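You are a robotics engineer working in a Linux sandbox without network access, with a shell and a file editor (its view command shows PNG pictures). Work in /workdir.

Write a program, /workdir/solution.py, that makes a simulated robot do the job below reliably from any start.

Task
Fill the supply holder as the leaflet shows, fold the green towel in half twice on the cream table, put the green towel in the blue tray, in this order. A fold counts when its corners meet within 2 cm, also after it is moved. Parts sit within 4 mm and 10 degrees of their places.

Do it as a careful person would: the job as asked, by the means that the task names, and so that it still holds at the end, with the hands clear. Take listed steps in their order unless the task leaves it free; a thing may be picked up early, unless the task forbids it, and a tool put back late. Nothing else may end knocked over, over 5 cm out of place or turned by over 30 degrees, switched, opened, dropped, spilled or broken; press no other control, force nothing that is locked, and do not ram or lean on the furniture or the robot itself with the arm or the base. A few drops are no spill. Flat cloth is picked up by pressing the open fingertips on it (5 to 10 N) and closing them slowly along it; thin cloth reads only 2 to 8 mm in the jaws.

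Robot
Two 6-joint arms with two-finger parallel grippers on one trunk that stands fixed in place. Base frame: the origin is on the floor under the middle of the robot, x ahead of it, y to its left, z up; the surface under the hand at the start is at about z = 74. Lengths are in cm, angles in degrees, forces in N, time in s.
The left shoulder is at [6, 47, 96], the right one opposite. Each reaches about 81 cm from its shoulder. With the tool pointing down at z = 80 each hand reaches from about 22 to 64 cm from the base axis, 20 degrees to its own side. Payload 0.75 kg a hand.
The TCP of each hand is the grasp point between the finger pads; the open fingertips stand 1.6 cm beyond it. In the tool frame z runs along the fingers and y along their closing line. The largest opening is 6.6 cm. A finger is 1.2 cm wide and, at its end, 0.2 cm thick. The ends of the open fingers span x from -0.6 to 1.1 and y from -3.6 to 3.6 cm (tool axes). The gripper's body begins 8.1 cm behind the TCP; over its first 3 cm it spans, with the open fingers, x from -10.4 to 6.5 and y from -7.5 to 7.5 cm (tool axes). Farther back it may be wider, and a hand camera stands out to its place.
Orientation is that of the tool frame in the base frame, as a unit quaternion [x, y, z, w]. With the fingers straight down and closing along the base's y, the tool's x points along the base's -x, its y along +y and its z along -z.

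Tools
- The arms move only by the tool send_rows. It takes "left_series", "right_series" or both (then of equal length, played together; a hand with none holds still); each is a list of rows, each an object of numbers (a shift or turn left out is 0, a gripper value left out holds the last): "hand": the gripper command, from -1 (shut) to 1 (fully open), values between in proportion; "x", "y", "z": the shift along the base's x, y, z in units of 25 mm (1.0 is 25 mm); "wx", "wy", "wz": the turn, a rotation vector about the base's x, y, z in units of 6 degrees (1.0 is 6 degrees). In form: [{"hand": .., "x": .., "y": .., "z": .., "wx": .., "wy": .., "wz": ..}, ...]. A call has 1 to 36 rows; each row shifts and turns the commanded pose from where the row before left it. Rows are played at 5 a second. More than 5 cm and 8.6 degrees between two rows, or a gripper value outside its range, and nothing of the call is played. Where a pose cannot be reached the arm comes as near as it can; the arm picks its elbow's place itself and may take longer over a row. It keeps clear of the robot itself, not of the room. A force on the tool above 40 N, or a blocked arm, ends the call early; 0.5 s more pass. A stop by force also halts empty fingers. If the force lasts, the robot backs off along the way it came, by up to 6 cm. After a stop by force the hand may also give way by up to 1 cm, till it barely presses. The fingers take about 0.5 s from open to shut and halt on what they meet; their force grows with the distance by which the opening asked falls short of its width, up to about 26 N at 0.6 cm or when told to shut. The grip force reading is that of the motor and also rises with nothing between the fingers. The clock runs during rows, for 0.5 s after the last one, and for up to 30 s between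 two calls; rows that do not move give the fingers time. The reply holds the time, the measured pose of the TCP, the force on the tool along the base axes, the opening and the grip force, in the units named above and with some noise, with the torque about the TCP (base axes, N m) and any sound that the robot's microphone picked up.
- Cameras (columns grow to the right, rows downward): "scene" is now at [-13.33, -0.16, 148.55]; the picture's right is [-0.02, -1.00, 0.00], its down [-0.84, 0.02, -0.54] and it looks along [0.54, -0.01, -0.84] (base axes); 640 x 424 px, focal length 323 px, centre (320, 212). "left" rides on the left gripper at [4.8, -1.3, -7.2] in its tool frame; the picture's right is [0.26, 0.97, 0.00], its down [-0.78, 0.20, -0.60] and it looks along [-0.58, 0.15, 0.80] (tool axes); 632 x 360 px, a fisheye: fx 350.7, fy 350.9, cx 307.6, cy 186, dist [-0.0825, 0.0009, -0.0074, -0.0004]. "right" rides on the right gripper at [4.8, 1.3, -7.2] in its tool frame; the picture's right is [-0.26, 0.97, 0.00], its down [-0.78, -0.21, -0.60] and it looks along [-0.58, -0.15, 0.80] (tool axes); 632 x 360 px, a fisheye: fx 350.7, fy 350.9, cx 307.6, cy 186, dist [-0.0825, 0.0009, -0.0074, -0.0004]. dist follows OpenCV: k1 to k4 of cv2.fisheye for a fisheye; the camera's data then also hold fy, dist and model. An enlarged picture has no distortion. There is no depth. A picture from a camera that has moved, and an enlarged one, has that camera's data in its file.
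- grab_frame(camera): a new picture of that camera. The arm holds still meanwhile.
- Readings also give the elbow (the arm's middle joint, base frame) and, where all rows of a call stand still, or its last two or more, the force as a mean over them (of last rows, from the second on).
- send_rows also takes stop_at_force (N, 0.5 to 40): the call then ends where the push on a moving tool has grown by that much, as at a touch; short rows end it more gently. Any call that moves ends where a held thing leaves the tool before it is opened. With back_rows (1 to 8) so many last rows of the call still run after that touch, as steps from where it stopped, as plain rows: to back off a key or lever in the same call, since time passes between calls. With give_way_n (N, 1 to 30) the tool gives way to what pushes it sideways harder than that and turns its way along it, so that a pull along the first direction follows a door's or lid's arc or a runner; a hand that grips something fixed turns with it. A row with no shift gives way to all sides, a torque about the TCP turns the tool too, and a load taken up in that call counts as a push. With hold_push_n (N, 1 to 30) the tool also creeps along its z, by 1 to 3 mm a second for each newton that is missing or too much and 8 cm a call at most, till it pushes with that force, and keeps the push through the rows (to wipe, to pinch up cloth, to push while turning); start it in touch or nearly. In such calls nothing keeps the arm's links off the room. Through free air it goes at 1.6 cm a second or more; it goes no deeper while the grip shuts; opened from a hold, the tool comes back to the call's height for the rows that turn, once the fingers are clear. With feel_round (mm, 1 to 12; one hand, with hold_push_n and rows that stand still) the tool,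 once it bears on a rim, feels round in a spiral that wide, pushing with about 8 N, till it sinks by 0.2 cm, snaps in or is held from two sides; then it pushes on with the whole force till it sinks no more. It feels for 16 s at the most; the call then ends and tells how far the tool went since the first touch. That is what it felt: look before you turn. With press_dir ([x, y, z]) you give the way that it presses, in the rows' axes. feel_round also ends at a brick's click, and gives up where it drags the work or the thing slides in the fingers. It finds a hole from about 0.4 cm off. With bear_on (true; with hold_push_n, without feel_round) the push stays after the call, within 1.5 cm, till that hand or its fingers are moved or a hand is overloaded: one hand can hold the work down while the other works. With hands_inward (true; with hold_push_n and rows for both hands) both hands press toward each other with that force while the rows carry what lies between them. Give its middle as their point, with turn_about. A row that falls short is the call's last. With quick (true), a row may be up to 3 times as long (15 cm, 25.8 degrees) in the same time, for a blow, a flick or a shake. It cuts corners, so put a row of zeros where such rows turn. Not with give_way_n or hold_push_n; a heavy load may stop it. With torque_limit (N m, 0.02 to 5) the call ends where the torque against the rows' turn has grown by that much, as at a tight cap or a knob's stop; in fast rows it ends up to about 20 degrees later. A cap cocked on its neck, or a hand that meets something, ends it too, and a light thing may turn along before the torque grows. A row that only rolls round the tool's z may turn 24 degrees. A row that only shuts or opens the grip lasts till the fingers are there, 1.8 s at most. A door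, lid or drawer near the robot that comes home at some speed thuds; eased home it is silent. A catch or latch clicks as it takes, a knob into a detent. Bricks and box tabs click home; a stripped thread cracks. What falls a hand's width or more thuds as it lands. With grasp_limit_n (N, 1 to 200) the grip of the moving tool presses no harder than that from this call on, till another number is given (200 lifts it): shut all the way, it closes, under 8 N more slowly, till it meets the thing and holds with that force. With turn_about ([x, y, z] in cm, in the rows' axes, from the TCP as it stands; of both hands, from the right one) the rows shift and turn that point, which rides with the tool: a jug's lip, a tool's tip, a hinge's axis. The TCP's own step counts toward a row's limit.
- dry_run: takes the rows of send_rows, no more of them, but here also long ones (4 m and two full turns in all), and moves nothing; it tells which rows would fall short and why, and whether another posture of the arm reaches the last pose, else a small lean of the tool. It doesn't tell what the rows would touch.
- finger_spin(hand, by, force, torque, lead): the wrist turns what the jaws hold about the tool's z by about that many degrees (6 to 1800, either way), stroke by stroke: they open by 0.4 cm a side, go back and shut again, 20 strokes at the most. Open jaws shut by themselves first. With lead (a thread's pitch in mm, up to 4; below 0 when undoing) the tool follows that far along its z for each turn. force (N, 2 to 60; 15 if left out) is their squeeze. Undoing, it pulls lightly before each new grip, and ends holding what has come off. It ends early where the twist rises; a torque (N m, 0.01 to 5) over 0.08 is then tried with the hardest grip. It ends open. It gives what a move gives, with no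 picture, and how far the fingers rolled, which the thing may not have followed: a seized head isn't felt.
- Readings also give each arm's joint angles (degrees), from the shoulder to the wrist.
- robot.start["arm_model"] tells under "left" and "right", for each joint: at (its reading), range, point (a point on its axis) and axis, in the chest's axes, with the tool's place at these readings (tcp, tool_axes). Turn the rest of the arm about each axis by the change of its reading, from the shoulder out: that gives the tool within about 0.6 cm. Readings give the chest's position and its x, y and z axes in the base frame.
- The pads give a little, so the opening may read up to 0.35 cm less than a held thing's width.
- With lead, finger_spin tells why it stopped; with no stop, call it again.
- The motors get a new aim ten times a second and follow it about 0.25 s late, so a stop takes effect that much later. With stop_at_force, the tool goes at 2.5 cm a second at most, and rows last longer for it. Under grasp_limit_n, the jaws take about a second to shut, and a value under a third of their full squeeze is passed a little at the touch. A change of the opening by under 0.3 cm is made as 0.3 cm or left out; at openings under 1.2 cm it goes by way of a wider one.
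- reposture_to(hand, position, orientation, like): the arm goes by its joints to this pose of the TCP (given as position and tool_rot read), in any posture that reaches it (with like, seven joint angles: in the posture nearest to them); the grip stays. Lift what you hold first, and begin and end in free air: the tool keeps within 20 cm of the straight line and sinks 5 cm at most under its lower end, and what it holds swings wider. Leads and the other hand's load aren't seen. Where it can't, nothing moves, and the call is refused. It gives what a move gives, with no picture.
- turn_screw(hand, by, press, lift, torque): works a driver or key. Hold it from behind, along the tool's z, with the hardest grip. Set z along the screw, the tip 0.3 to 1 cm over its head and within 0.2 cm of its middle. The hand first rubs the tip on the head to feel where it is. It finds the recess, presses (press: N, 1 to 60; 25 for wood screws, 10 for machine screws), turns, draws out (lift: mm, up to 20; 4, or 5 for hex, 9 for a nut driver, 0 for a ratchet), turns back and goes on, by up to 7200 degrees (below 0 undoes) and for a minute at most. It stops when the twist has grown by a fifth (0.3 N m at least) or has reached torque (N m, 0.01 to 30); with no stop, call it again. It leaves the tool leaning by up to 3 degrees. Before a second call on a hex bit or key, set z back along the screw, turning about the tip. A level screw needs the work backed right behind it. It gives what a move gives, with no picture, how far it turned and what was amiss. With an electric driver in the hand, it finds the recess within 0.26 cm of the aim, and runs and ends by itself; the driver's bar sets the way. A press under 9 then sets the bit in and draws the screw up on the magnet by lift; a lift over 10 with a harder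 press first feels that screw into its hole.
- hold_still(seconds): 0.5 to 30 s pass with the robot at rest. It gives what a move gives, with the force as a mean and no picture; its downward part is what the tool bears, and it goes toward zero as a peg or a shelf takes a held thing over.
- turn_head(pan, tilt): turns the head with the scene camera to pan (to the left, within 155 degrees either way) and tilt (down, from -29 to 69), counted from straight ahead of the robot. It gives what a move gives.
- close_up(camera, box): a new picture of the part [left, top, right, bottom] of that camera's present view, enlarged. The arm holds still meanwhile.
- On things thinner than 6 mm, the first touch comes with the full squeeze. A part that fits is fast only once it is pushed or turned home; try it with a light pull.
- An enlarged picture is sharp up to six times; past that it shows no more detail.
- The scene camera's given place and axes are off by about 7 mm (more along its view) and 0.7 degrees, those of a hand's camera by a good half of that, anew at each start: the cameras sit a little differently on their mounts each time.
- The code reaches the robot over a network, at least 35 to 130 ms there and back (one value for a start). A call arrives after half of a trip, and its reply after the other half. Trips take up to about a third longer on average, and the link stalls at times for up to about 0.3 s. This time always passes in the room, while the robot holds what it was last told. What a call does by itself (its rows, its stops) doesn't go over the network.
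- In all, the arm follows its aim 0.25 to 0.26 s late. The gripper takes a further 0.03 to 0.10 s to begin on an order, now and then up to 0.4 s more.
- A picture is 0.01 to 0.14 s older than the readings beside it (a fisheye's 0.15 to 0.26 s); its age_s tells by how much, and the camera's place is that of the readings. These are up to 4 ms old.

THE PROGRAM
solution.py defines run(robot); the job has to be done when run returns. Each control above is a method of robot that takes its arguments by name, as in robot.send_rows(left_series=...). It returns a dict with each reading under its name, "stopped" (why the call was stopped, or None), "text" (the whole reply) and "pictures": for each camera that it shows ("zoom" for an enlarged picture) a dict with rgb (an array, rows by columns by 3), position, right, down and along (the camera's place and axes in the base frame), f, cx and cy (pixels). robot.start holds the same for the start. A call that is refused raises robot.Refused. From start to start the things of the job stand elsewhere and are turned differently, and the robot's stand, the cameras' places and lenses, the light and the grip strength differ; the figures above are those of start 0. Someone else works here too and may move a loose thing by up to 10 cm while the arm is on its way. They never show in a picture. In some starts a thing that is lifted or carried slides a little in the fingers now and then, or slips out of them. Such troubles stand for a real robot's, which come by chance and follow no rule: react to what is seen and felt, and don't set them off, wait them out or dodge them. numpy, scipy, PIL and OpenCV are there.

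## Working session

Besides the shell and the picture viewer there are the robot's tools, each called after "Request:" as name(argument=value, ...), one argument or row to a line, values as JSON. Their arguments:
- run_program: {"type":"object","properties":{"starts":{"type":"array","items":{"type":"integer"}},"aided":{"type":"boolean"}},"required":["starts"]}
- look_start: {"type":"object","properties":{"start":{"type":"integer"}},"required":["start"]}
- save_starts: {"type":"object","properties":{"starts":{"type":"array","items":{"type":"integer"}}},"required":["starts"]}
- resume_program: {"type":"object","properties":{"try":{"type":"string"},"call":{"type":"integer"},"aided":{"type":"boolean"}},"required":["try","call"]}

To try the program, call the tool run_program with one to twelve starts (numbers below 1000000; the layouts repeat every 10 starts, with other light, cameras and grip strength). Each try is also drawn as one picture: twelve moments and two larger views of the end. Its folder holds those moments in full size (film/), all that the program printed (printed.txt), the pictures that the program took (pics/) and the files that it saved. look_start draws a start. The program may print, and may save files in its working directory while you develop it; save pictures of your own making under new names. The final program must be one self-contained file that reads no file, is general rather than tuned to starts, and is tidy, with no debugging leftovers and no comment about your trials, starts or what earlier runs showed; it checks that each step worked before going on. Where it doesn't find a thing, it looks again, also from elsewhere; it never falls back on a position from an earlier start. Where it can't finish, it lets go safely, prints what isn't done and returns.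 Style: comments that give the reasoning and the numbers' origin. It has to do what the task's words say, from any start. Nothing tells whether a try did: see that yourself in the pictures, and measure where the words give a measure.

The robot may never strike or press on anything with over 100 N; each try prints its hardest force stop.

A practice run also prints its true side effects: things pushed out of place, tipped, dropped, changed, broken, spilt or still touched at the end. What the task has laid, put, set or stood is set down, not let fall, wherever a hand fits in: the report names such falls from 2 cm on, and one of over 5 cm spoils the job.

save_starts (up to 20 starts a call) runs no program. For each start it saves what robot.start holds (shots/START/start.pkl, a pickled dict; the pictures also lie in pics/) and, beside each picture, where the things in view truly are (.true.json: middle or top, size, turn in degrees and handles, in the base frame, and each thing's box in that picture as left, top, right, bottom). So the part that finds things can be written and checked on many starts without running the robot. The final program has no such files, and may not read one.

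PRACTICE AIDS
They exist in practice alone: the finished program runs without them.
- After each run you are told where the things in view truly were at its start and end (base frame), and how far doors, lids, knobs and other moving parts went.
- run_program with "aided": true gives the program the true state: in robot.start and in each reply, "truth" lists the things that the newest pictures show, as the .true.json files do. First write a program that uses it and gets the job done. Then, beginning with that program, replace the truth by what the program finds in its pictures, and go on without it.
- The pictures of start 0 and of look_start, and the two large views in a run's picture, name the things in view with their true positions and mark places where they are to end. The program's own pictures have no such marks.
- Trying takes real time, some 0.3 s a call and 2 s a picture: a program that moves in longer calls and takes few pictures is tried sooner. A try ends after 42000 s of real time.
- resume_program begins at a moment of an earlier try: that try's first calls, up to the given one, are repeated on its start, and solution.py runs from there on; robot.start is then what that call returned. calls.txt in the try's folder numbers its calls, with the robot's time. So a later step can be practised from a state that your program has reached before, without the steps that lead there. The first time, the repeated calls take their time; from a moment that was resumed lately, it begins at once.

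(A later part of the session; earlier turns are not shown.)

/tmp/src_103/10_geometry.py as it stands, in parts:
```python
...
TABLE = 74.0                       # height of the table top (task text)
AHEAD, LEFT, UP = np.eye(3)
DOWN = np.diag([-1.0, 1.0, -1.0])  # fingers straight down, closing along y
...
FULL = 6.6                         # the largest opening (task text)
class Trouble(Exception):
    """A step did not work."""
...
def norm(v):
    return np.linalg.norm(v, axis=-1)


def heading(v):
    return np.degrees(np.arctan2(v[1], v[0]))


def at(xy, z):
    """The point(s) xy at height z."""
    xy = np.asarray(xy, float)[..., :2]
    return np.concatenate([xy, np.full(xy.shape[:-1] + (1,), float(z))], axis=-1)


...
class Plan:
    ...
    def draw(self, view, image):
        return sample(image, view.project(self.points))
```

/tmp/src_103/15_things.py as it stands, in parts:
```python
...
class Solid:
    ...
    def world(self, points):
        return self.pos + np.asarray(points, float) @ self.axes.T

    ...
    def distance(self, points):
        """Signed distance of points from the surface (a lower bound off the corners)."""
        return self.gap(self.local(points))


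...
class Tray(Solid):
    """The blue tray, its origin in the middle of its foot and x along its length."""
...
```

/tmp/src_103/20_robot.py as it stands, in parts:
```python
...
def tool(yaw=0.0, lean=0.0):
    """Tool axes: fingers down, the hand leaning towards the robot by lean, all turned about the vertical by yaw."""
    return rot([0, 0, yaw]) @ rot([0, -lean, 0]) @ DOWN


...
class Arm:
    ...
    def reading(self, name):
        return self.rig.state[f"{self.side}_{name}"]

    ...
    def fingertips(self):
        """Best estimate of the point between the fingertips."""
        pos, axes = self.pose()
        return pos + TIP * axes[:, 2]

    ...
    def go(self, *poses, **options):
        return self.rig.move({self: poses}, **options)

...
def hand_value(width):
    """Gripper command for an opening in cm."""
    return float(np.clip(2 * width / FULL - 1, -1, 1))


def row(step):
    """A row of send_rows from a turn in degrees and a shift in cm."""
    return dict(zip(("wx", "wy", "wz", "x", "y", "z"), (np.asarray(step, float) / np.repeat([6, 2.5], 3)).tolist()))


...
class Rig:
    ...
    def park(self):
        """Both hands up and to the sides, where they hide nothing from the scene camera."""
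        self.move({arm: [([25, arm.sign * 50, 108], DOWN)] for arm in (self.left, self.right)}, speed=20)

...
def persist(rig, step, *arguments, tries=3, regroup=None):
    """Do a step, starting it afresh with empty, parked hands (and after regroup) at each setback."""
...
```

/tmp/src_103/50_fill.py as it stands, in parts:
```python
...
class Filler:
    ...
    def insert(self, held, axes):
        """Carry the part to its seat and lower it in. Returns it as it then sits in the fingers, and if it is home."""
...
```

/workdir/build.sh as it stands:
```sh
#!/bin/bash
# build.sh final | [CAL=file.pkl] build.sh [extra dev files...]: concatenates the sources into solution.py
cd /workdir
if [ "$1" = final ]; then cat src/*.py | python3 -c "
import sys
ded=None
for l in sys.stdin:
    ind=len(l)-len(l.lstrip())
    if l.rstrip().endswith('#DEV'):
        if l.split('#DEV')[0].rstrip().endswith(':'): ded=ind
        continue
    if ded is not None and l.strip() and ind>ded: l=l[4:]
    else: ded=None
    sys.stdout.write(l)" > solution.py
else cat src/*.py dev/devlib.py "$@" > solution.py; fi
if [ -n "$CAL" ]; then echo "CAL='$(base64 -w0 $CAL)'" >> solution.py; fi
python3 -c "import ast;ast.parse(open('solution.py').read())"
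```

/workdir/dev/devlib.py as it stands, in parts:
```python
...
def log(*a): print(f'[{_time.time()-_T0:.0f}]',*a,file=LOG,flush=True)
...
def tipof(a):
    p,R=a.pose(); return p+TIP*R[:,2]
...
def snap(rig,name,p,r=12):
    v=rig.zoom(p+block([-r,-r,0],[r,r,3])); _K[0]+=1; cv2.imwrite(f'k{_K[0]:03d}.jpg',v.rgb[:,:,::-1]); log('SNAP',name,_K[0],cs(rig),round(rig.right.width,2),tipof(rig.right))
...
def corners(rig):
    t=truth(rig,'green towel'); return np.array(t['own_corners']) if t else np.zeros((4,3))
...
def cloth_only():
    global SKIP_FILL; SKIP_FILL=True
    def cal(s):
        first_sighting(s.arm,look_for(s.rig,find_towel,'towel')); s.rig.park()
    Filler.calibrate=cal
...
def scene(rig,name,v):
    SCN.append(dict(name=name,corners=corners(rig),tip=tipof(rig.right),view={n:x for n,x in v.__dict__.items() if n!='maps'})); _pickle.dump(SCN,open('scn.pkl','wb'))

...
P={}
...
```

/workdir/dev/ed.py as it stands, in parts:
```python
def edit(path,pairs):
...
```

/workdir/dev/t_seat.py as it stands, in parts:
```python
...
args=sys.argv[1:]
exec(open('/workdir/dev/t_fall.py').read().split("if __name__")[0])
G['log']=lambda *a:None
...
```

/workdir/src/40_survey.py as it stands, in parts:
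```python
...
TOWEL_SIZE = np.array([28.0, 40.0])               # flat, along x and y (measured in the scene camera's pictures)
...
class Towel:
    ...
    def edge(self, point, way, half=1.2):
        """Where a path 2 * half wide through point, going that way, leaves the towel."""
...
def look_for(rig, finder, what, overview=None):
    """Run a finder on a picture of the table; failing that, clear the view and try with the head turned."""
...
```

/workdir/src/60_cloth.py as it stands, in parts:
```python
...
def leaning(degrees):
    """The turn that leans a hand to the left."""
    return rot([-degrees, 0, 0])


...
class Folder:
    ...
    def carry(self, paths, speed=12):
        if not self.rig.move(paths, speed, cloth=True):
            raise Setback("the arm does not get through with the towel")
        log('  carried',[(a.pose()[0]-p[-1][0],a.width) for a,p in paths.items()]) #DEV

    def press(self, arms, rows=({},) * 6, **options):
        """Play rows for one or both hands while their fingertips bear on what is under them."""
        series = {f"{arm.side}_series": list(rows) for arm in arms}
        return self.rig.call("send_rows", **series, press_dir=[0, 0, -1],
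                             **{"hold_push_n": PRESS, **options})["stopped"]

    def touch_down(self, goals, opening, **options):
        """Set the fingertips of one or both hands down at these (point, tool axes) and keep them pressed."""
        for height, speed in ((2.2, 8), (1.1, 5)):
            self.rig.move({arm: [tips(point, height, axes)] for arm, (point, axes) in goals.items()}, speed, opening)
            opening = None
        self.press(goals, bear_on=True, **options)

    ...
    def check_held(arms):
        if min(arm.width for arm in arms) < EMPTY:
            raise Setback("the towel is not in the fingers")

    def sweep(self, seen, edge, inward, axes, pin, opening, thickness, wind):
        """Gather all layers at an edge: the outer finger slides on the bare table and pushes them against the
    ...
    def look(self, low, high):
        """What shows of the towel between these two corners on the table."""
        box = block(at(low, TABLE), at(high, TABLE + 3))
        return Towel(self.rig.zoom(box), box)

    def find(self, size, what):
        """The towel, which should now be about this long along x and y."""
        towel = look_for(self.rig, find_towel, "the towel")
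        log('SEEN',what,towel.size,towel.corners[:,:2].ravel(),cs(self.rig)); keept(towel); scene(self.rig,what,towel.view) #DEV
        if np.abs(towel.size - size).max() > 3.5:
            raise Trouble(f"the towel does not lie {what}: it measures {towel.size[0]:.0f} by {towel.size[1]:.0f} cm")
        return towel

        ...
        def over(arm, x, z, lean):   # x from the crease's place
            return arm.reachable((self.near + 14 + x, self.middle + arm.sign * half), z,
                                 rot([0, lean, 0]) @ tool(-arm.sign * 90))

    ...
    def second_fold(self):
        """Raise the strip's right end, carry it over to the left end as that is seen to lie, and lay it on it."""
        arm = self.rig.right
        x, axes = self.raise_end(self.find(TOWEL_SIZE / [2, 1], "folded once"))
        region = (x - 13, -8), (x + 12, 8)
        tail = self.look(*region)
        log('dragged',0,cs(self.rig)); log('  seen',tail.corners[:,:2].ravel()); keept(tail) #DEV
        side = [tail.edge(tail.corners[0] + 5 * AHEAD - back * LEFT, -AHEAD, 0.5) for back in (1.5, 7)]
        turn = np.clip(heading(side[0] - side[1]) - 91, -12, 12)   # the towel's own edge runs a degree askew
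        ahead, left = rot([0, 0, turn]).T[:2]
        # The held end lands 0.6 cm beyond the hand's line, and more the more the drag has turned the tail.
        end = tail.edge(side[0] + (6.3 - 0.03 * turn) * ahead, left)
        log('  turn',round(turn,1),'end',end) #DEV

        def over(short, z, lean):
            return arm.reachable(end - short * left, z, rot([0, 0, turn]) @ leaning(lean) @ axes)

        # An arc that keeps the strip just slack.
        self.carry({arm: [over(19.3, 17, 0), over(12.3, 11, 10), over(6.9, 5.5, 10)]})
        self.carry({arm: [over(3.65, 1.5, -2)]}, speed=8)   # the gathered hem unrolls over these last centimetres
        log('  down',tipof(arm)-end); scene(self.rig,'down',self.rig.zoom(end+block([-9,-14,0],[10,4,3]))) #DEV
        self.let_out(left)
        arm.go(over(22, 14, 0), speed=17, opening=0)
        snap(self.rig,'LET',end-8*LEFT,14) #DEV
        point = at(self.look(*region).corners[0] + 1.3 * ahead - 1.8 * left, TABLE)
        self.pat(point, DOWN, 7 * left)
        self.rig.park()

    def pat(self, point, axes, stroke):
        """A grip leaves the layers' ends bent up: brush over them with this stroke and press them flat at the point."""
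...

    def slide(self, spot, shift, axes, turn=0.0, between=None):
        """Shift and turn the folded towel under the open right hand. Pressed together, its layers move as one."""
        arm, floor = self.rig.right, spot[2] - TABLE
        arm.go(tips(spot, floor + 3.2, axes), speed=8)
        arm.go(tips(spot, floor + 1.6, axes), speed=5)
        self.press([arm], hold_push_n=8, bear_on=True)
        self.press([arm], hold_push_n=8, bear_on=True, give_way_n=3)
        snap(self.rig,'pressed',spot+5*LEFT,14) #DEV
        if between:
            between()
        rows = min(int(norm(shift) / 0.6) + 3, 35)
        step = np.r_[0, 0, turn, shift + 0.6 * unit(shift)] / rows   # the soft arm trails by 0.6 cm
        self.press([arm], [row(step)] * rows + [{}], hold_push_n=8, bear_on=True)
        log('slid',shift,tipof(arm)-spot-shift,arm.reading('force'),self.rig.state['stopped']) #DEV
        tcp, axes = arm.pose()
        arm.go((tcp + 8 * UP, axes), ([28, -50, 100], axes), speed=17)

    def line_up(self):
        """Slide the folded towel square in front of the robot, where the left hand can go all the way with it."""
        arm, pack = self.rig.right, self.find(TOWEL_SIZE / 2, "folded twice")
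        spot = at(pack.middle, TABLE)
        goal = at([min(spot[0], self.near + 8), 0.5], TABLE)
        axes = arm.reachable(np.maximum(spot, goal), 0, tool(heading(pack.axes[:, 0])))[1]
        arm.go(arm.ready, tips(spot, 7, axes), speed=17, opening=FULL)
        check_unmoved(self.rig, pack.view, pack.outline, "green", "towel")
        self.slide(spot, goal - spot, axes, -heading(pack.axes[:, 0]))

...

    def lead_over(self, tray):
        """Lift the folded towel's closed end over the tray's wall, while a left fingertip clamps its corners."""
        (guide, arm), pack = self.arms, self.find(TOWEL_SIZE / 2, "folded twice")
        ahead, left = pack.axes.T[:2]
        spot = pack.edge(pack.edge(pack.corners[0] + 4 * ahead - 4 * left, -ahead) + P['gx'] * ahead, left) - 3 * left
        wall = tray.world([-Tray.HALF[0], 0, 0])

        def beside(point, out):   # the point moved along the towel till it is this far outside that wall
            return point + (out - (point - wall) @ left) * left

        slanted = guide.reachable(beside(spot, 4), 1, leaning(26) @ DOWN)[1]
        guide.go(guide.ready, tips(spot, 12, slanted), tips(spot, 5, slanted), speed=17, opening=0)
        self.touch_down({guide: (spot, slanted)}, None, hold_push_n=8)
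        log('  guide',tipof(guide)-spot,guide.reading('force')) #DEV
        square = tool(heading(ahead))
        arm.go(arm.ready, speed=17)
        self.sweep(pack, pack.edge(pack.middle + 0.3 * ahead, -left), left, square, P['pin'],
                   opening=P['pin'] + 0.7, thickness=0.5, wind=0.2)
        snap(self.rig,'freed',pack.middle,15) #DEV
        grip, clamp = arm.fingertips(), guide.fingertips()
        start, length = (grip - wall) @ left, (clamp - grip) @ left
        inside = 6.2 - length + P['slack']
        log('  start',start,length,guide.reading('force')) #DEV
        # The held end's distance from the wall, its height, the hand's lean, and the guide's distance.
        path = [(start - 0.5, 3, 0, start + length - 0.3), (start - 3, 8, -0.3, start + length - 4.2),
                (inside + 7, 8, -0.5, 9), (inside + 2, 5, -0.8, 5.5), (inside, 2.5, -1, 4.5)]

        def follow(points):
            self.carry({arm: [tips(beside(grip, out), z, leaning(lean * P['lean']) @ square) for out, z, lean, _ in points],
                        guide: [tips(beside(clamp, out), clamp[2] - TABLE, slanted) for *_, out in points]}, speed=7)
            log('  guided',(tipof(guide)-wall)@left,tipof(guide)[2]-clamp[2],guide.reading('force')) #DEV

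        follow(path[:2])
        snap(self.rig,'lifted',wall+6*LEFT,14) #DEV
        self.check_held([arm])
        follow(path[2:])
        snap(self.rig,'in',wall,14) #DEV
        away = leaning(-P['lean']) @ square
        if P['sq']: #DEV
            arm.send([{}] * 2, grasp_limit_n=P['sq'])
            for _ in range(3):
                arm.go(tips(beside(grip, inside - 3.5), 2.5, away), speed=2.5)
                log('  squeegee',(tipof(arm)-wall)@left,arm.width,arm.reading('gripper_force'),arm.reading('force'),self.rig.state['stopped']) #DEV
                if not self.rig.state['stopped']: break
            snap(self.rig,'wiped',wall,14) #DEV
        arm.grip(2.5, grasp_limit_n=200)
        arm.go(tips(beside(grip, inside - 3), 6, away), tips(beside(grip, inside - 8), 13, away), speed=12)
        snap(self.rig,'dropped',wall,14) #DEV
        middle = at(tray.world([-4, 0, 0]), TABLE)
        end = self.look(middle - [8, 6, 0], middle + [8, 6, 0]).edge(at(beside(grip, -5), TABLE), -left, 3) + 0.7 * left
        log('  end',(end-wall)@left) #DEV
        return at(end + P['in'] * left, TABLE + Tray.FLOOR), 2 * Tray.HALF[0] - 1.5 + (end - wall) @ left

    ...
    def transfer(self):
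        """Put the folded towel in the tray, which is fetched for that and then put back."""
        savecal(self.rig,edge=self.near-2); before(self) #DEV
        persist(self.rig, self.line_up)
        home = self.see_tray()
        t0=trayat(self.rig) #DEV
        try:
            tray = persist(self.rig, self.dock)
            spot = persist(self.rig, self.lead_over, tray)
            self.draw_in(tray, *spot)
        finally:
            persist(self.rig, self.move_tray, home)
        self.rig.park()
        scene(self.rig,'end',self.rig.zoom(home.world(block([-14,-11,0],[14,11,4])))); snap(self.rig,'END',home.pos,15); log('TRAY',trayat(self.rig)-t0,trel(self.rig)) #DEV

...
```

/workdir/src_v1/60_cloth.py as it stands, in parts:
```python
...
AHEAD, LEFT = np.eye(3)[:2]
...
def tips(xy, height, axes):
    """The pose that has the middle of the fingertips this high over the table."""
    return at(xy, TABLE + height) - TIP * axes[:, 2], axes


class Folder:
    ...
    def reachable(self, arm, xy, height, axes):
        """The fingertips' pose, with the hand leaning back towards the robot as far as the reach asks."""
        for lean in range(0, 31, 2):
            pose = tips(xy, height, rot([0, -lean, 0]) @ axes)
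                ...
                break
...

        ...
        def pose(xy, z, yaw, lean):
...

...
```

View /tmp/m.jpg

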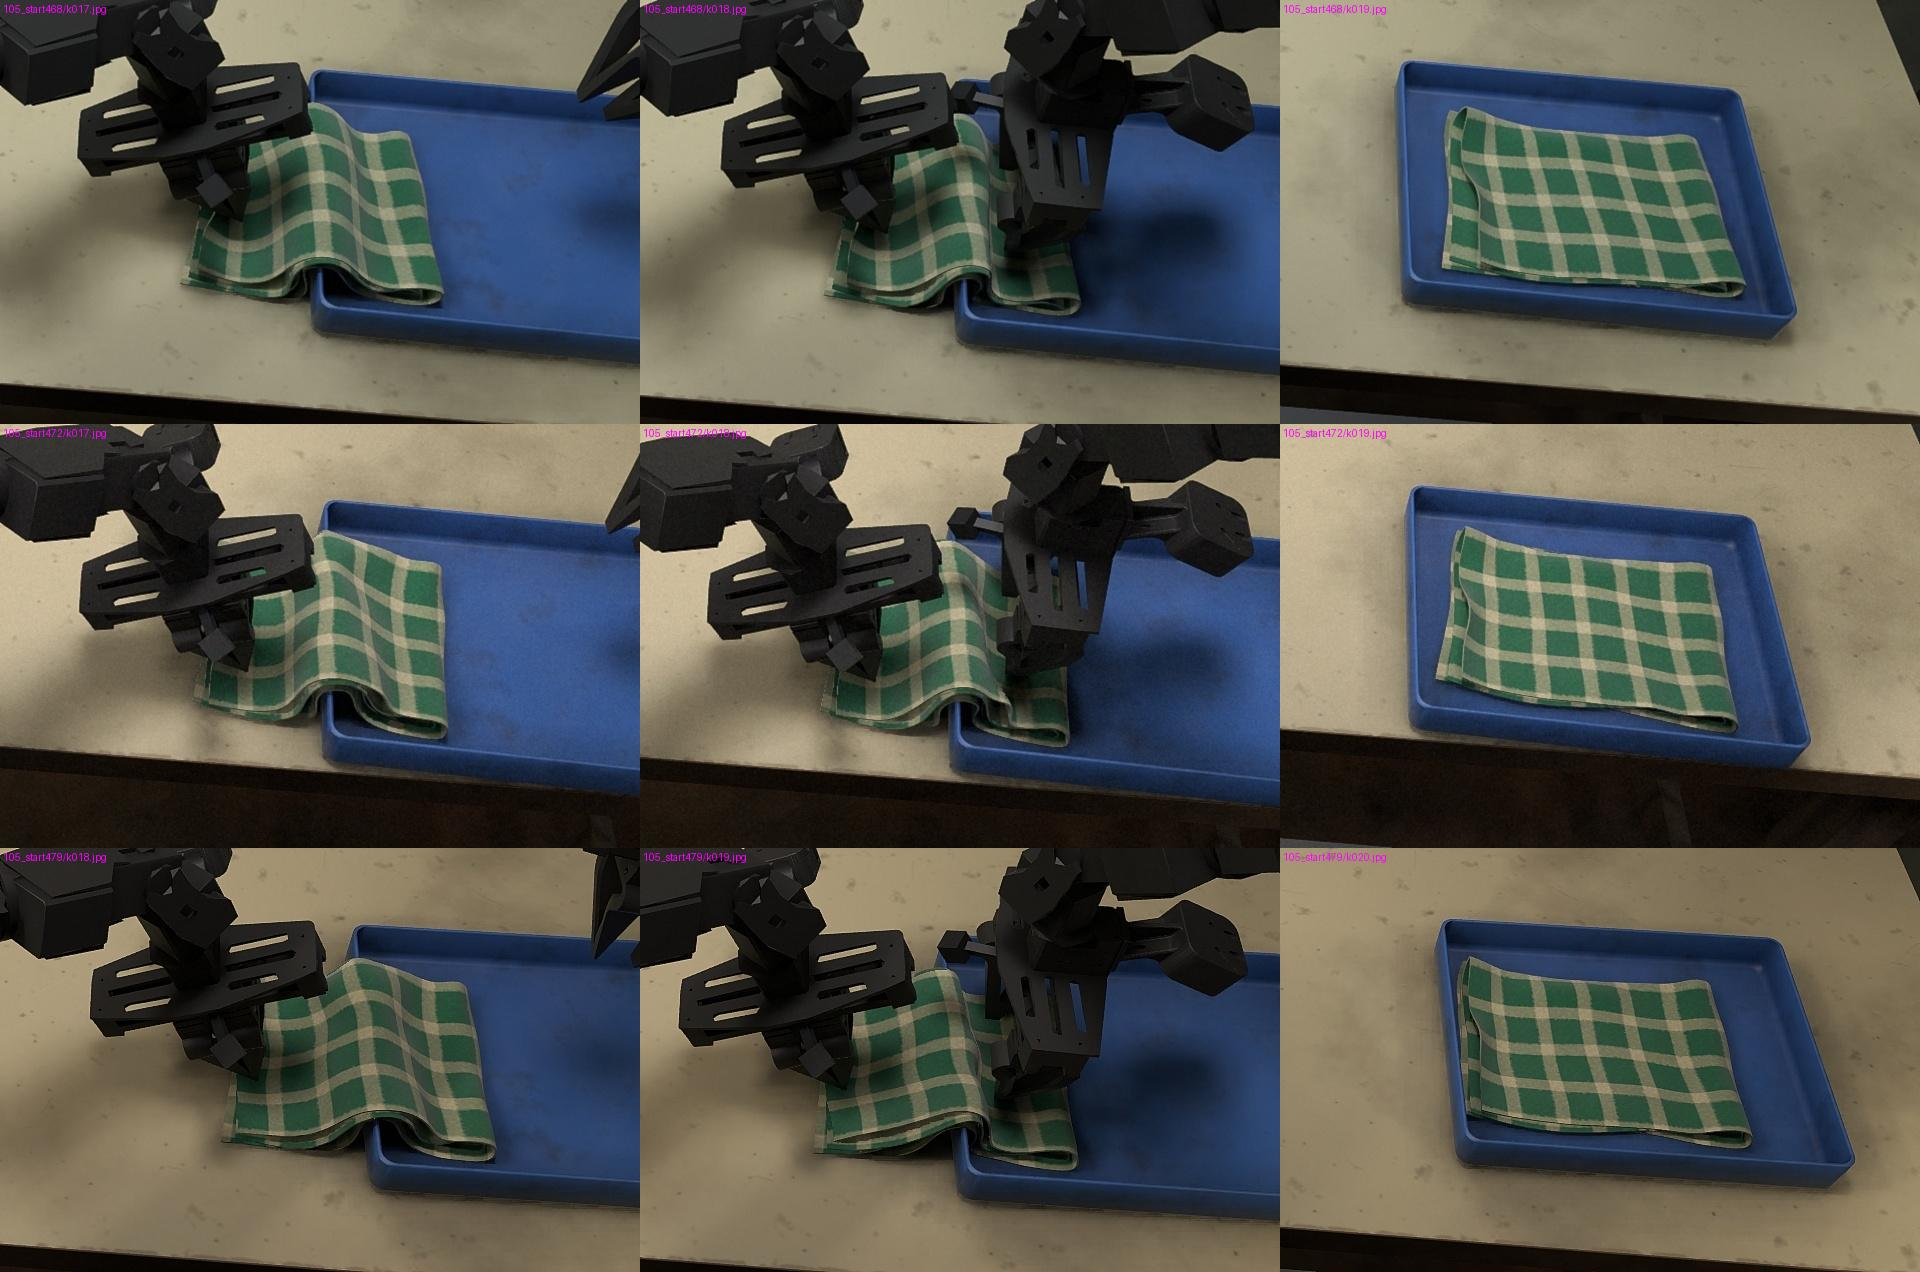

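```bash
cd /workdir && grep -n "def " dev/cloth_103.py | tail -8 && sed -n '/def draw_in/,/def transfer/p' dev/cloth_103.py | head -90; grep -h "start \|guided\|guide \|slid" runs/105_start47[289]/log.txt | cut -c1-170; cat dev/ed.py
```

```text
259:    def slide(self, spot, shift, axes, turn=0.0):
273:    def line_up(self, tray):
286:    def sight_tray(self, tray):
295:    def draw_in(self, tray):
312:        def over(y, z, lean):
344:    def settle(self, tray):
366:    def transfer(self):
379:    def check_stowed(self):
    def draw_in(self, tray):
        """Draw the folded towel over the tray's left wall by its closed end, so that nothing grips its corners."""
        (guide, arm), pack = self.arms, self.find(TOWEL_SIZE / 2, "folded twice")
        ahead, left = pack.axes.T[:2]
        # Gathering the closed end would draw the top layer back, were its corner not held down meanwhile.
        spot = pack.corners[0] + 1.8 * ahead - 2.2 * left
        slanted = guide.reachable(spot, 0, SLANTED)[1]
        guide.go(guide.ready, tips(spot, 12, slanted), tips(spot - left, 5, slanted), speed=17, opening=0)
        self.touch_down({guide: (spot, slanted)}, None, hold_push_n=8)
        end, pin = pack.edge(pack.middle + 0.3 * ahead, -left), 4.6
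        along, start = tray.local(end + pin * left)[:2]
        # The way in the tray's axes: y, height and lean. Leaning towards the corners, the hand pays out the top
        # layer, which the wall takes up; leaning the other way at the end, it stands the crease against the far wall.
        lift = [(start, 3, 15), (start - 1, 5.5, 29), (start - 3, 8, 43), (10, 8, 48)]
        drag, lay = [(5, 6.5, 48), (-8.3, 6, 48)], [(-9, 5.5, 10), (-9.8, 4.8, -25)]
        square = tool(heading(tray.axes[:, 0]))

        def over(y, z, lean):
            return tips(tray.world([along, y, 0]), z, leaning(lean) @ rot([0, -back, 0]) @ square)

        for back in range(0, 30, 2):   # the same lean for reach throughout keeps the held end level
            if all(arm.reaches(*over(*point)) for point in lift):
                break
        log('  back',back,along,start) #DEV
        self.sweep(pack, end, left, rot([0, -back, 0]) @ tool(heading(ahead)), pin,
                   opening=5.3, thickness=0.5, wind=0.2)
        along = tray.local(arm.fingertips())[0]
        # A thick bunch draws the top layer back when it is lifted: grip higher, till the jaws hold just one pleat.
        arm.go(over(start - 0.2, 1.6, 8), speed=5)
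        for _ in range(4):
            if arm.width < 0.45:
                break
            arm.grip(1.7)
            arm.go(over(start - 0.6, max(arm.fingertips()[2] - TABLE + 0.5, 2.3), 8), speed=5)
            arm.grip(0)
            log('  jiggled',arm.width,round(tipof(arm)[2]-TABLE,2)) #DEV
        self.check_held([arm])
        guide.go(tips(spot, 5, slanted), tips(spot + 10 * LEFT, 14, slanted), guide.ready, speed=17)
        snap(self.rig,'freed',pack.middle,15) #DEV
        self.carry({arm: [over(*point) for point in lift]}, speed=8)
        snap(self.rig,'lifted',tray.pos+20*LEFT,17) #DEV
        self.check_held([arm])
        self.carry({arm: [over(*point) for point in drag]}, speed=10)
        snap(self.rig,'in',tray.pos,17) #DEV
        self.carry({arm: [over(*point) for point in lay]}, speed=6)
        arm.grip(2.5)
        arm.go(over(-13, 11, -25), ([32, -50, 100], DOWN), speed=14, opening=FULL)
        snap(self.rig,'dropped',tray.pos,15) #DEV

    def settle(self, tray):
        """Slide the towel till its corners lie 1 cm from the tray's left wall, and pat the top one down."""
        arm, square = self.rig.right, tool(heading(tray.axes[:, 0]))
        ahead, left = tray.axes.T[:2]
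        pack = look_for(self.rig, find_towel, "the towel")
        outline = tray.local(pack.outline)
        end = outline[:, 1].max()
        shift = np.clip(Tray.HALF[1] - Tray.WALL - 1 - end, -6, 6)
        log('  gap',shift+1,trel(self.rig)) #DEV
        if abs(shift) > 0.6:   # the open hand has to stay 7 cm from that wall
            spot = tray.world([outline[outline[:, 1] > end - 7, 0].min() + 6, min(end - 6, 2.7), Tray.FLOOR])
            axes = arm.reachable(spot + (abs(shift) + 1) * left, 0, square)[1]
            arm.go(tips(spot, 10, axes), speed=17)
            self.slide(spot, shift * left, axes)
            snap(self.rig,'drawn',tray.pos,15) #DEV
            pack = look_for(self.rig, find_towel, "the towel")
        point = at(pack.corners[0] + 1.5 * ahead - 2.3 * left, TABLE + Tray.FLOOR)
        local = tray.local(point); log('  patpoint',local,tray.local(corners(self.rig)[2])) #DEV
        if np.all(np.abs(tray.local(point)[:2]) < Tray.HALF - 2.3):   # never pat down on a wall
            self.pat(point, arm.reachable(point, 1, square)[1], 1.5 * left)
        self.rig.park()

    def transfer(self):
[270]   guide [ 0.42 -0.47  0.49] [-5.1, 3.9, 11.9] back [ 0. -2.  0.]
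[283]   guided [39.76 -3.68 74.5 ] [-2.0, 7.1, 9.4]
[422] slid [ 0.   10.55  0.  ] [0.89 0.33 0.67] [5.0, 3.2, 11.5] None
[459]   guide [ 0.34 -0.28  0.71] [-2.3, 3.6, 12.6]
[519]   start 9.989605358726925 12.127354855849582 [-0.5, 1.8, 9.2]
[529]   guided 18.242635431219885 0.019535716718110052 [-2.7, 5.2, 7.7]
[547]   guided 4.102798711817673 0.08893995933986787 [-3.4, 7.1, 6.9]
[680] slid [ -0.72 -14.72  -0.  ] [0.14 0.26 0.43] [2.5, 4.3, 10.3] None
[270]   guide [ 0.48 -0.55  0.53] [-3.8, 4.3, 11.3] back [0. 0. 0.]
[284]   guided [39.6  -3.6  74.61] [-2.7, 7.1, 7.6]
[431] slid [-0.1   9.95  0.  ] [0.82 0.04 0.54] [-4.2, -10.0, 8.2] None
[469]   guide [ 0.01 -0.24  0.74] [-2.1, 3.4, 11.4]
[554]   start 9.86035205256411 11.743002606111377 [-2.5, 3.4, 11.1]
[566]   guided 17.688556895136124 0.0609057010303502 [-2.9, 5.5, 7.1]
[591]   guided 4.174995663487776 0.16216727862914126 [-2.4, 6.1, 7.5]
[728] slid [ -0.24 -11.78  -0.  ] [0.11 0.51 0.54] [2.4, 5.0, 9.5] None
[280]   guide [ 0.54 -0.62  0.44] [-3.1, 2.4, 10.3] back [ 0. -2.  0.]
[299]   guided [40.24 -3.45 74.51] [-3.8, 6.3, 9.7]
[428] slid [-1.05  9.5   0.  ] [0.8  0.17 0.64] [-3.6, -9.1, 9.5] None
[461]   guide [ 0.02 -0.27  0.67] [-3.8, 4.6, 10.9]
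[509]   start 9.257318474755952 12.164835547892547 [-2.5, 4.0, 9.2]
[518]   guided 17.48573118473824 0.048671893539392386 [-2.9, 5.6, 6.7]
[536]   guided 4.149398135345642 0.07854884610678425 [-1.9, 3.7, 7.7]
[661] slid [  0.01 -12.3   -0.  ] [0.37 0.24 0.7 ] [1.4, 3.9, 10.4] None
def edit(path,pairs):
    s=open(path).read()
    for a,b in pairs:
        if isinstance(a,tuple):
            i=s.index(a[0]); j=s.index(a[1],i) if a[1] else len(s); s=s[:i]+b+s[j:]
        else:
            assert s.count(a)==1,(path,s.count(a),a); s=s.replace(a,b)
    open(path,'w').write(s)
```

```bash
cd /workdir && cp -r src /tmp/src_105 && cat > /tmp/e.py <<'EOF'
import sys; sys.path.insert(0,'/workdir/dev')
from ed import edit
edit('/workdir/src/60_cloth.py',[
("over(3.65, 1.5, -2)","over(P['short'], 1.5, -2)"),
("goal = at([min(spot[0], self.near + 8), 0.5], TABLE)","goal = at([min(spot[0], self.near + 8), 1.5], TABLE)"),
("""    def slide(self, spot, shift, axes, turn=0.0, between=None):""","""    def slide(self, spot, shift, axes, turn=0.0, between=None, feed=np.zeros(3)):"""),
("""        arm.go(tips(spot, floor + 3.2, axes), speed=8)
        arm.go(tips(spot, floor + 1.6, axes), speed=5)
""","""        arm.go(tips(spot - feed, floor + 3.2, axes), speed=8)
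        arm.go(tips(spot, floor + 1.6 - 0.2 * norm(feed), axes), speed=5)
"""),
(("    def lead_over(self, tray):","    def transfer(self):"),'''    def lead_over(self, tray):
        """Lift the folded towel's closed end over the tray's wall, while a left fingertip clamps its corners."""
        (guide, arm), pack = self.arms, self.find(TOWEL_SIZE / 2, "folded twice")
        ahead, left = pack.axes.T[:2]
        spot = pack.edge(pack.edge(pack.corners[0] + 4 * ahead - 4 * left, -ahead) + 4 * ahead, left) - 2.8 * left
        wall = tray.world([-Tray.HALF[0], 0, 0])

        def beside(point, out):   # the point moved along the towel till it is this far outside that wall
            return point + (out - (point - wall) @ left) * left

        slanted = guide.reachable(beside(spot, 3), 1, leaning(26) @ DOWN)[1]
        guide.go(guide.ready, tips(spot, 12, slanted), tips(spot, 5, slanted), speed=17, opening=0)
        self.touch_down({guide: (spot, slanted)}, None, hold_push_n=10)
        log('  guide',tipof(guide)-spot,guide.reading('force')) #DEV
        square = tool(heading(ahead))
        arm.go(arm.ready, speed=17)
        self.sweep(pack, pack.edge(pack.middle + 0.3 * ahead, -left), left, square, 4.6,
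                   opening=5.3, thickness=0.5, wind=0.2)
        grip, clamp = arm.fingertips(), guide.fingertips()
        start, length = (grip - wall) @ left, (clamp - grip) @ left
        if P['jig']:
            arm.go(tips(grip - 0.2 * left, 1.6, square), speed=5)
            for _ in range(4):
                if arm.width < 0.45:
                    break
                arm.grip(1.7)
                arm.go(tips(grip - 0.6 * left, max(arm.fingertips()[2] - TABLE + 0.5, 2.3), square), speed=5)
                arm.grip(0)
                log('  jiggled',arm.width,round(tipof(arm)[2]-TABLE,2)) #DEV
            self.check_held([arm])
        snap(self.rig,'freed',pack.middle,15) #DEV
        inside = 5.1 - length + P['slack']
        log('  start',start,length,guide.reading('force')) #DEV
        # The held end's distance from the wall, its height, the hand's lean, and the guide's distance.
        path = [(start - 0.7, 3.5, 0, start + length - 0.3), (start - 3, 8, -8, start + length - 4.2),
                (inside + 7.5, 8, -12, 8), (inside + 2, 5, -20, 4), (inside, 2.5, -25, 3)]
        if P['pinned']:
            inside = 5.9 - length
            path[2:] = [(inside + 5, 8, -12, 9), (inside + 0.5, 5, -14, 4.5), (inside, 2.0, -8, 3)]

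        def follow(points):
            self.carry({arm: [tips(beside(grip, out), z, leaning(lean) @ square) for out, z, lean, _ in points],
                        guide: [tips(beside(clamp, out), clamp[2] - TABLE, slanted) for *_, out in points]}, speed=7)
            log('  guided',(tipof(guide)-wall)@left,tipof(guide)[2]-clamp[2],guide.reading('force'),(tipof(arm)-wall)@left) #DEV

        follow(path[:2])
        self.check_held([arm])
        self.press([guide], [{}] * 4, hold_push_n=10, bear_on=True)
        follow(path[2:])
        self.press([guide], [{}] * 4, hold_push_n=10, bear_on=True)
        snap(self.rig,'in',wall,14) #DEV
        if P['pinned']:
            self.press([arm], [{}] * 6, hold_push_n=8, bear_on=True)
            self.press([arm], [{"hand": hand_value(w), **row(np.r_[-1.8 * ahead, -0.36 * left])}
                               for w in np.linspace(1.4, 5.6, 6)] + [{}] * 2, hold_push_n=8, bear_on=True)
            snap(self.rig,'dropped',wall,14) #DEV
            log('  end',(tipof(arm)-wall)@left,tipof(arm)[2]-TABLE) #DEV
            return None, 2 * Tray.HALF[0] - 5.0 + (arm.fingertips() - wall) @ left
        away = leaning(-25) @ square
        arm.grip(2.5)
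        arm.go(tips(beside(grip, inside - 3), 6, away), tips(beside(grip, inside - 8), 13, away), speed=12)
        snap(self.rig,'dropped',wall,14) #DEV
        middle = at(tray.world([-3, 0, 0]), TABLE)
        end = self.look(middle - [8, 6, 0], middle + [8, 6, 0]).edge(at(beside(grip, -6), TABLE), -left, 3) + 0.7 * left
        log('  end',(end-wall)@left) #DEV
        return at(end + P['in'] * left, TABLE + Tray.FLOOR), 2 * Tray.HALF[0] - 1.5 + (end - wall) @ left

    def draw_in(self, tray, spot, draw):
        """Press on what lies on the tray's floor and draw the rest after it."""
        guide, arm = self.arms
        axes, left = tray.axes @ DOWN, -tray.axes[:, 0]

        def leave():
            point, slanted = guide.fingertips(), guide.pose()[1]
            guide.go(tips(point + LEFT, 5, slanted), tips(point + 10 * LEFT, 14, slanted), guide.ready, speed=17)

        if spot is None:
            leave()
            snap(self.rig,'pressed',tray.pos+8*LEFT,14) #DEV
            rows = int(draw / 0.6) + 3
            self.press([arm], [row(np.r_[0, 0, 0, -(draw + 0.6) * left] / rows)] * rows + [{}], hold_push_n=8, bear_on=True)
            log('slid',draw,tray.local(tipof(arm)),arm.reading('force'),self.rig.state['stopped']) #DEV
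            tcp, now = arm.pose()
            arm.go((tcp + 8 * UP, now), ([28, -50, 100], axes), speed=17)
        else:
            arm.go(tips(spot - 4 * left, 12, axes), tips(spot - P['feed'] * left, 7, axes), speed=17, opening=FULL)
            self.slide(spot, -draw * left, axes, between=leave, feed=P['feed'] * left)
        snap(self.rig,'drawn',tray.pos,15) #DEV
        pack = look_for(self.rig, find_towel, "the towel")
        point = at(pack.corners[0] + 1.5 * tray.axes[:, 1] - 2.3 * left, TABLE + Tray.FLOOR)
        local = tray.local(point); log('  patpoint',local,tray.local(corners(self.rig)[2])) #DEV
        if np.all(np.abs(tray.local(point)[:2]) < Tray.HALF - 2.3):   # never pat down on a wall
            self.pat(point, arm.reachable(point, 1, axes)[1], 1.5 * left)
        arm.go((at([28, -50], 100), axes), speed=17)
        snap(self.rig,'patted',tray.pos,15) #DEV

'''),
("""        finally:
            persist(self.rig, self.move_tray, home)
""","""        finally:
            if not P.get('quick'): #DEV
                persist(self.rig, self.move_tray, home)
"""),
("""        self.rig.park()
        scene(self.rig,'end',""","""        self.rig.park()
        if P.get('quick'): raise Trouble('quick') #DEV
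        if 0: scene(self.rig,'end',"""),
])
EOF
python3 /tmp/e.py && sed -i "s/        if 0: scene(self.rig,'end',/        scene(self.rig,'end',/" src/60_cloth.py
cat > dev/exp60.py <<'EOF'
_run=run
def record(*a,**k): pass
def run(robot):
    P.update(draw(robot,jig=[0,1],feed=[0,1.5],pinned=[0,0,0,1],**{'in':[3.5,5]}),short=3.45,slack=-4.2,quick=1)
    if P['pinned']: P['jig']=0
    log('VAR',P)
    cloth_only(); return _run(robot)
EOF
cat dev/mock.py | head -70; ./build.sh dev/exp60.py && python3 dev/mock.py 2>&1 | tail -5; python3 dev/lint.py | tail
```

```text
"""Smoke test of solution.py's cloth steps with a kinematic dummy robot (no physics)."""
import pickle,os,copy,sys,numpy as np
from scipy.spatial.transform import Rotation as Ro
src=open('/workdir/solution.py').read(); start=pickle.load(open('/workdir/shots/1/start.pkl','rb'))
os.makedirs('/tmp/mock',exist_ok=True); os.chdir('/tmp/mock')
G={'__name__':'sol'}; exec(compile(src,'solution.py','exec'),G)
class Robot:
    class Refused(Exception): pass
    def __init__(s):
        s.start=start; s.st={k:copy.deepcopy(v) for k,v in start.items() if k!='pictures'}; s.n=0
        s.st['truth']=[dict(name='green towel',own_corners=np.zeros((4,3)).tolist(),top_z=75,lies_open=1),dict(name='blue tray',centre=[45,-33,75])]
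    def reply(s,**k): s.n+=1; return dict(s.st,stopped=None,text='',**k)
    def send_rows(s,left_series=None,right_series=None,**o):
        for side,rows in (('left',left_series),('right',right_series)):
            if rows is None: continue
            assert 1<=len(rows)<=36,len(rows)
            for r in rows:
                d=np.array([r.get(k,0) for k in 'xyz'])*2.5; w=np.array([r.get(k,0) for k in('wx','wy','wz')])*6
                assert np.isfinite(d).all() and np.linalg.norm(d)<=5 and np.linalg.norm(w)<=8.6,(d,w)
                s.st[side+'_position']=(s.st[side+'_position']+d).tolist()
                s.st[side+'_tool_rot']=(Ro.from_rotvec(np.radians(w))*Ro.from_quat(s.st[side+'_tool_rot'])).as_quat().tolist()
                if 'hand' in r: assert -1<=r['hand']<=1; s.st[side+'_grip_width']=max(0.6,(r['hand']+1)*3.3)
        return s.reply()
    def dry_run(s,**k): return s.reply()
    def hold_still(s,**k): return s.reply()
    def turn_head(s,**k): return s.reply()
    def grab_frame(s,camera): return s.reply(pictures={camera:start['pictures'][camera]})
    def close_up(s,camera,box): return s.reply(pictures={'zoom':start['pictures'][camera]})
real=G['Folder'].find
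G['Folder'].find=lambda self,size,what,*a,**k: G['look_for'](self.rig,G['find_towel'],'towel')
G['sight_towel']=G['sight_thing']=lambda *a,**k: True
G['first_sighting']=G['check_unmoved']=lambda *a,**k: None
G['Arm'].rows=lambda self,steps:[G['row'](s) for s in steps]
G['Folder'].check_stowed=lambda s: None
_mt=G['Folder'].move_tray
def mt(s,goal,*a,**k):
    s.see_tray=lambda:goal
    return _mt(s,goal,*a,**k)
G['Folder'].move_tray=mt
def survey(rig):
    rig.aim_head(0,55); ov=rig.zoom(G['OVERVIEW']); tray=G['look_for'](rig,G['find_tray'],'tray')
    class F:
        def __init__(s): s.arm,s.rig=rig.left,rig
        def calibrate(s): pass
        def fill(s): pass
    return F(),G['Folder'](rig,30,tray)
G['survey']=survey
r=Robot(); G['run'](r); print('mock ok, calls',r.n)
Stopped: quick. Not done: put it in the tray.
mock ok, calls 163
undefined {'CAL'}
unused ['st', 'fold_err', 'tpart', 'loadcal', 'saveview', 'after', 'rel']
self? set()
```

```bash
cd /workdir && for p in 0 1; do sed "s/    log('VAR',P)/    P.update(pinned=$p,jig=1-$p)/" dev/exp60.py > /tmp/x.py; ./build.sh /tmp/x.py; python3 dev/mock.py 2>&1 | tail -2; done; ./build.sh dev/exp60.py
```

```text
Stopped: quick. Not done: put it in the tray.
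mock ok, calls 163
Stopped: quick. Not done: put it in the tray.
mock ok, calls 144
```

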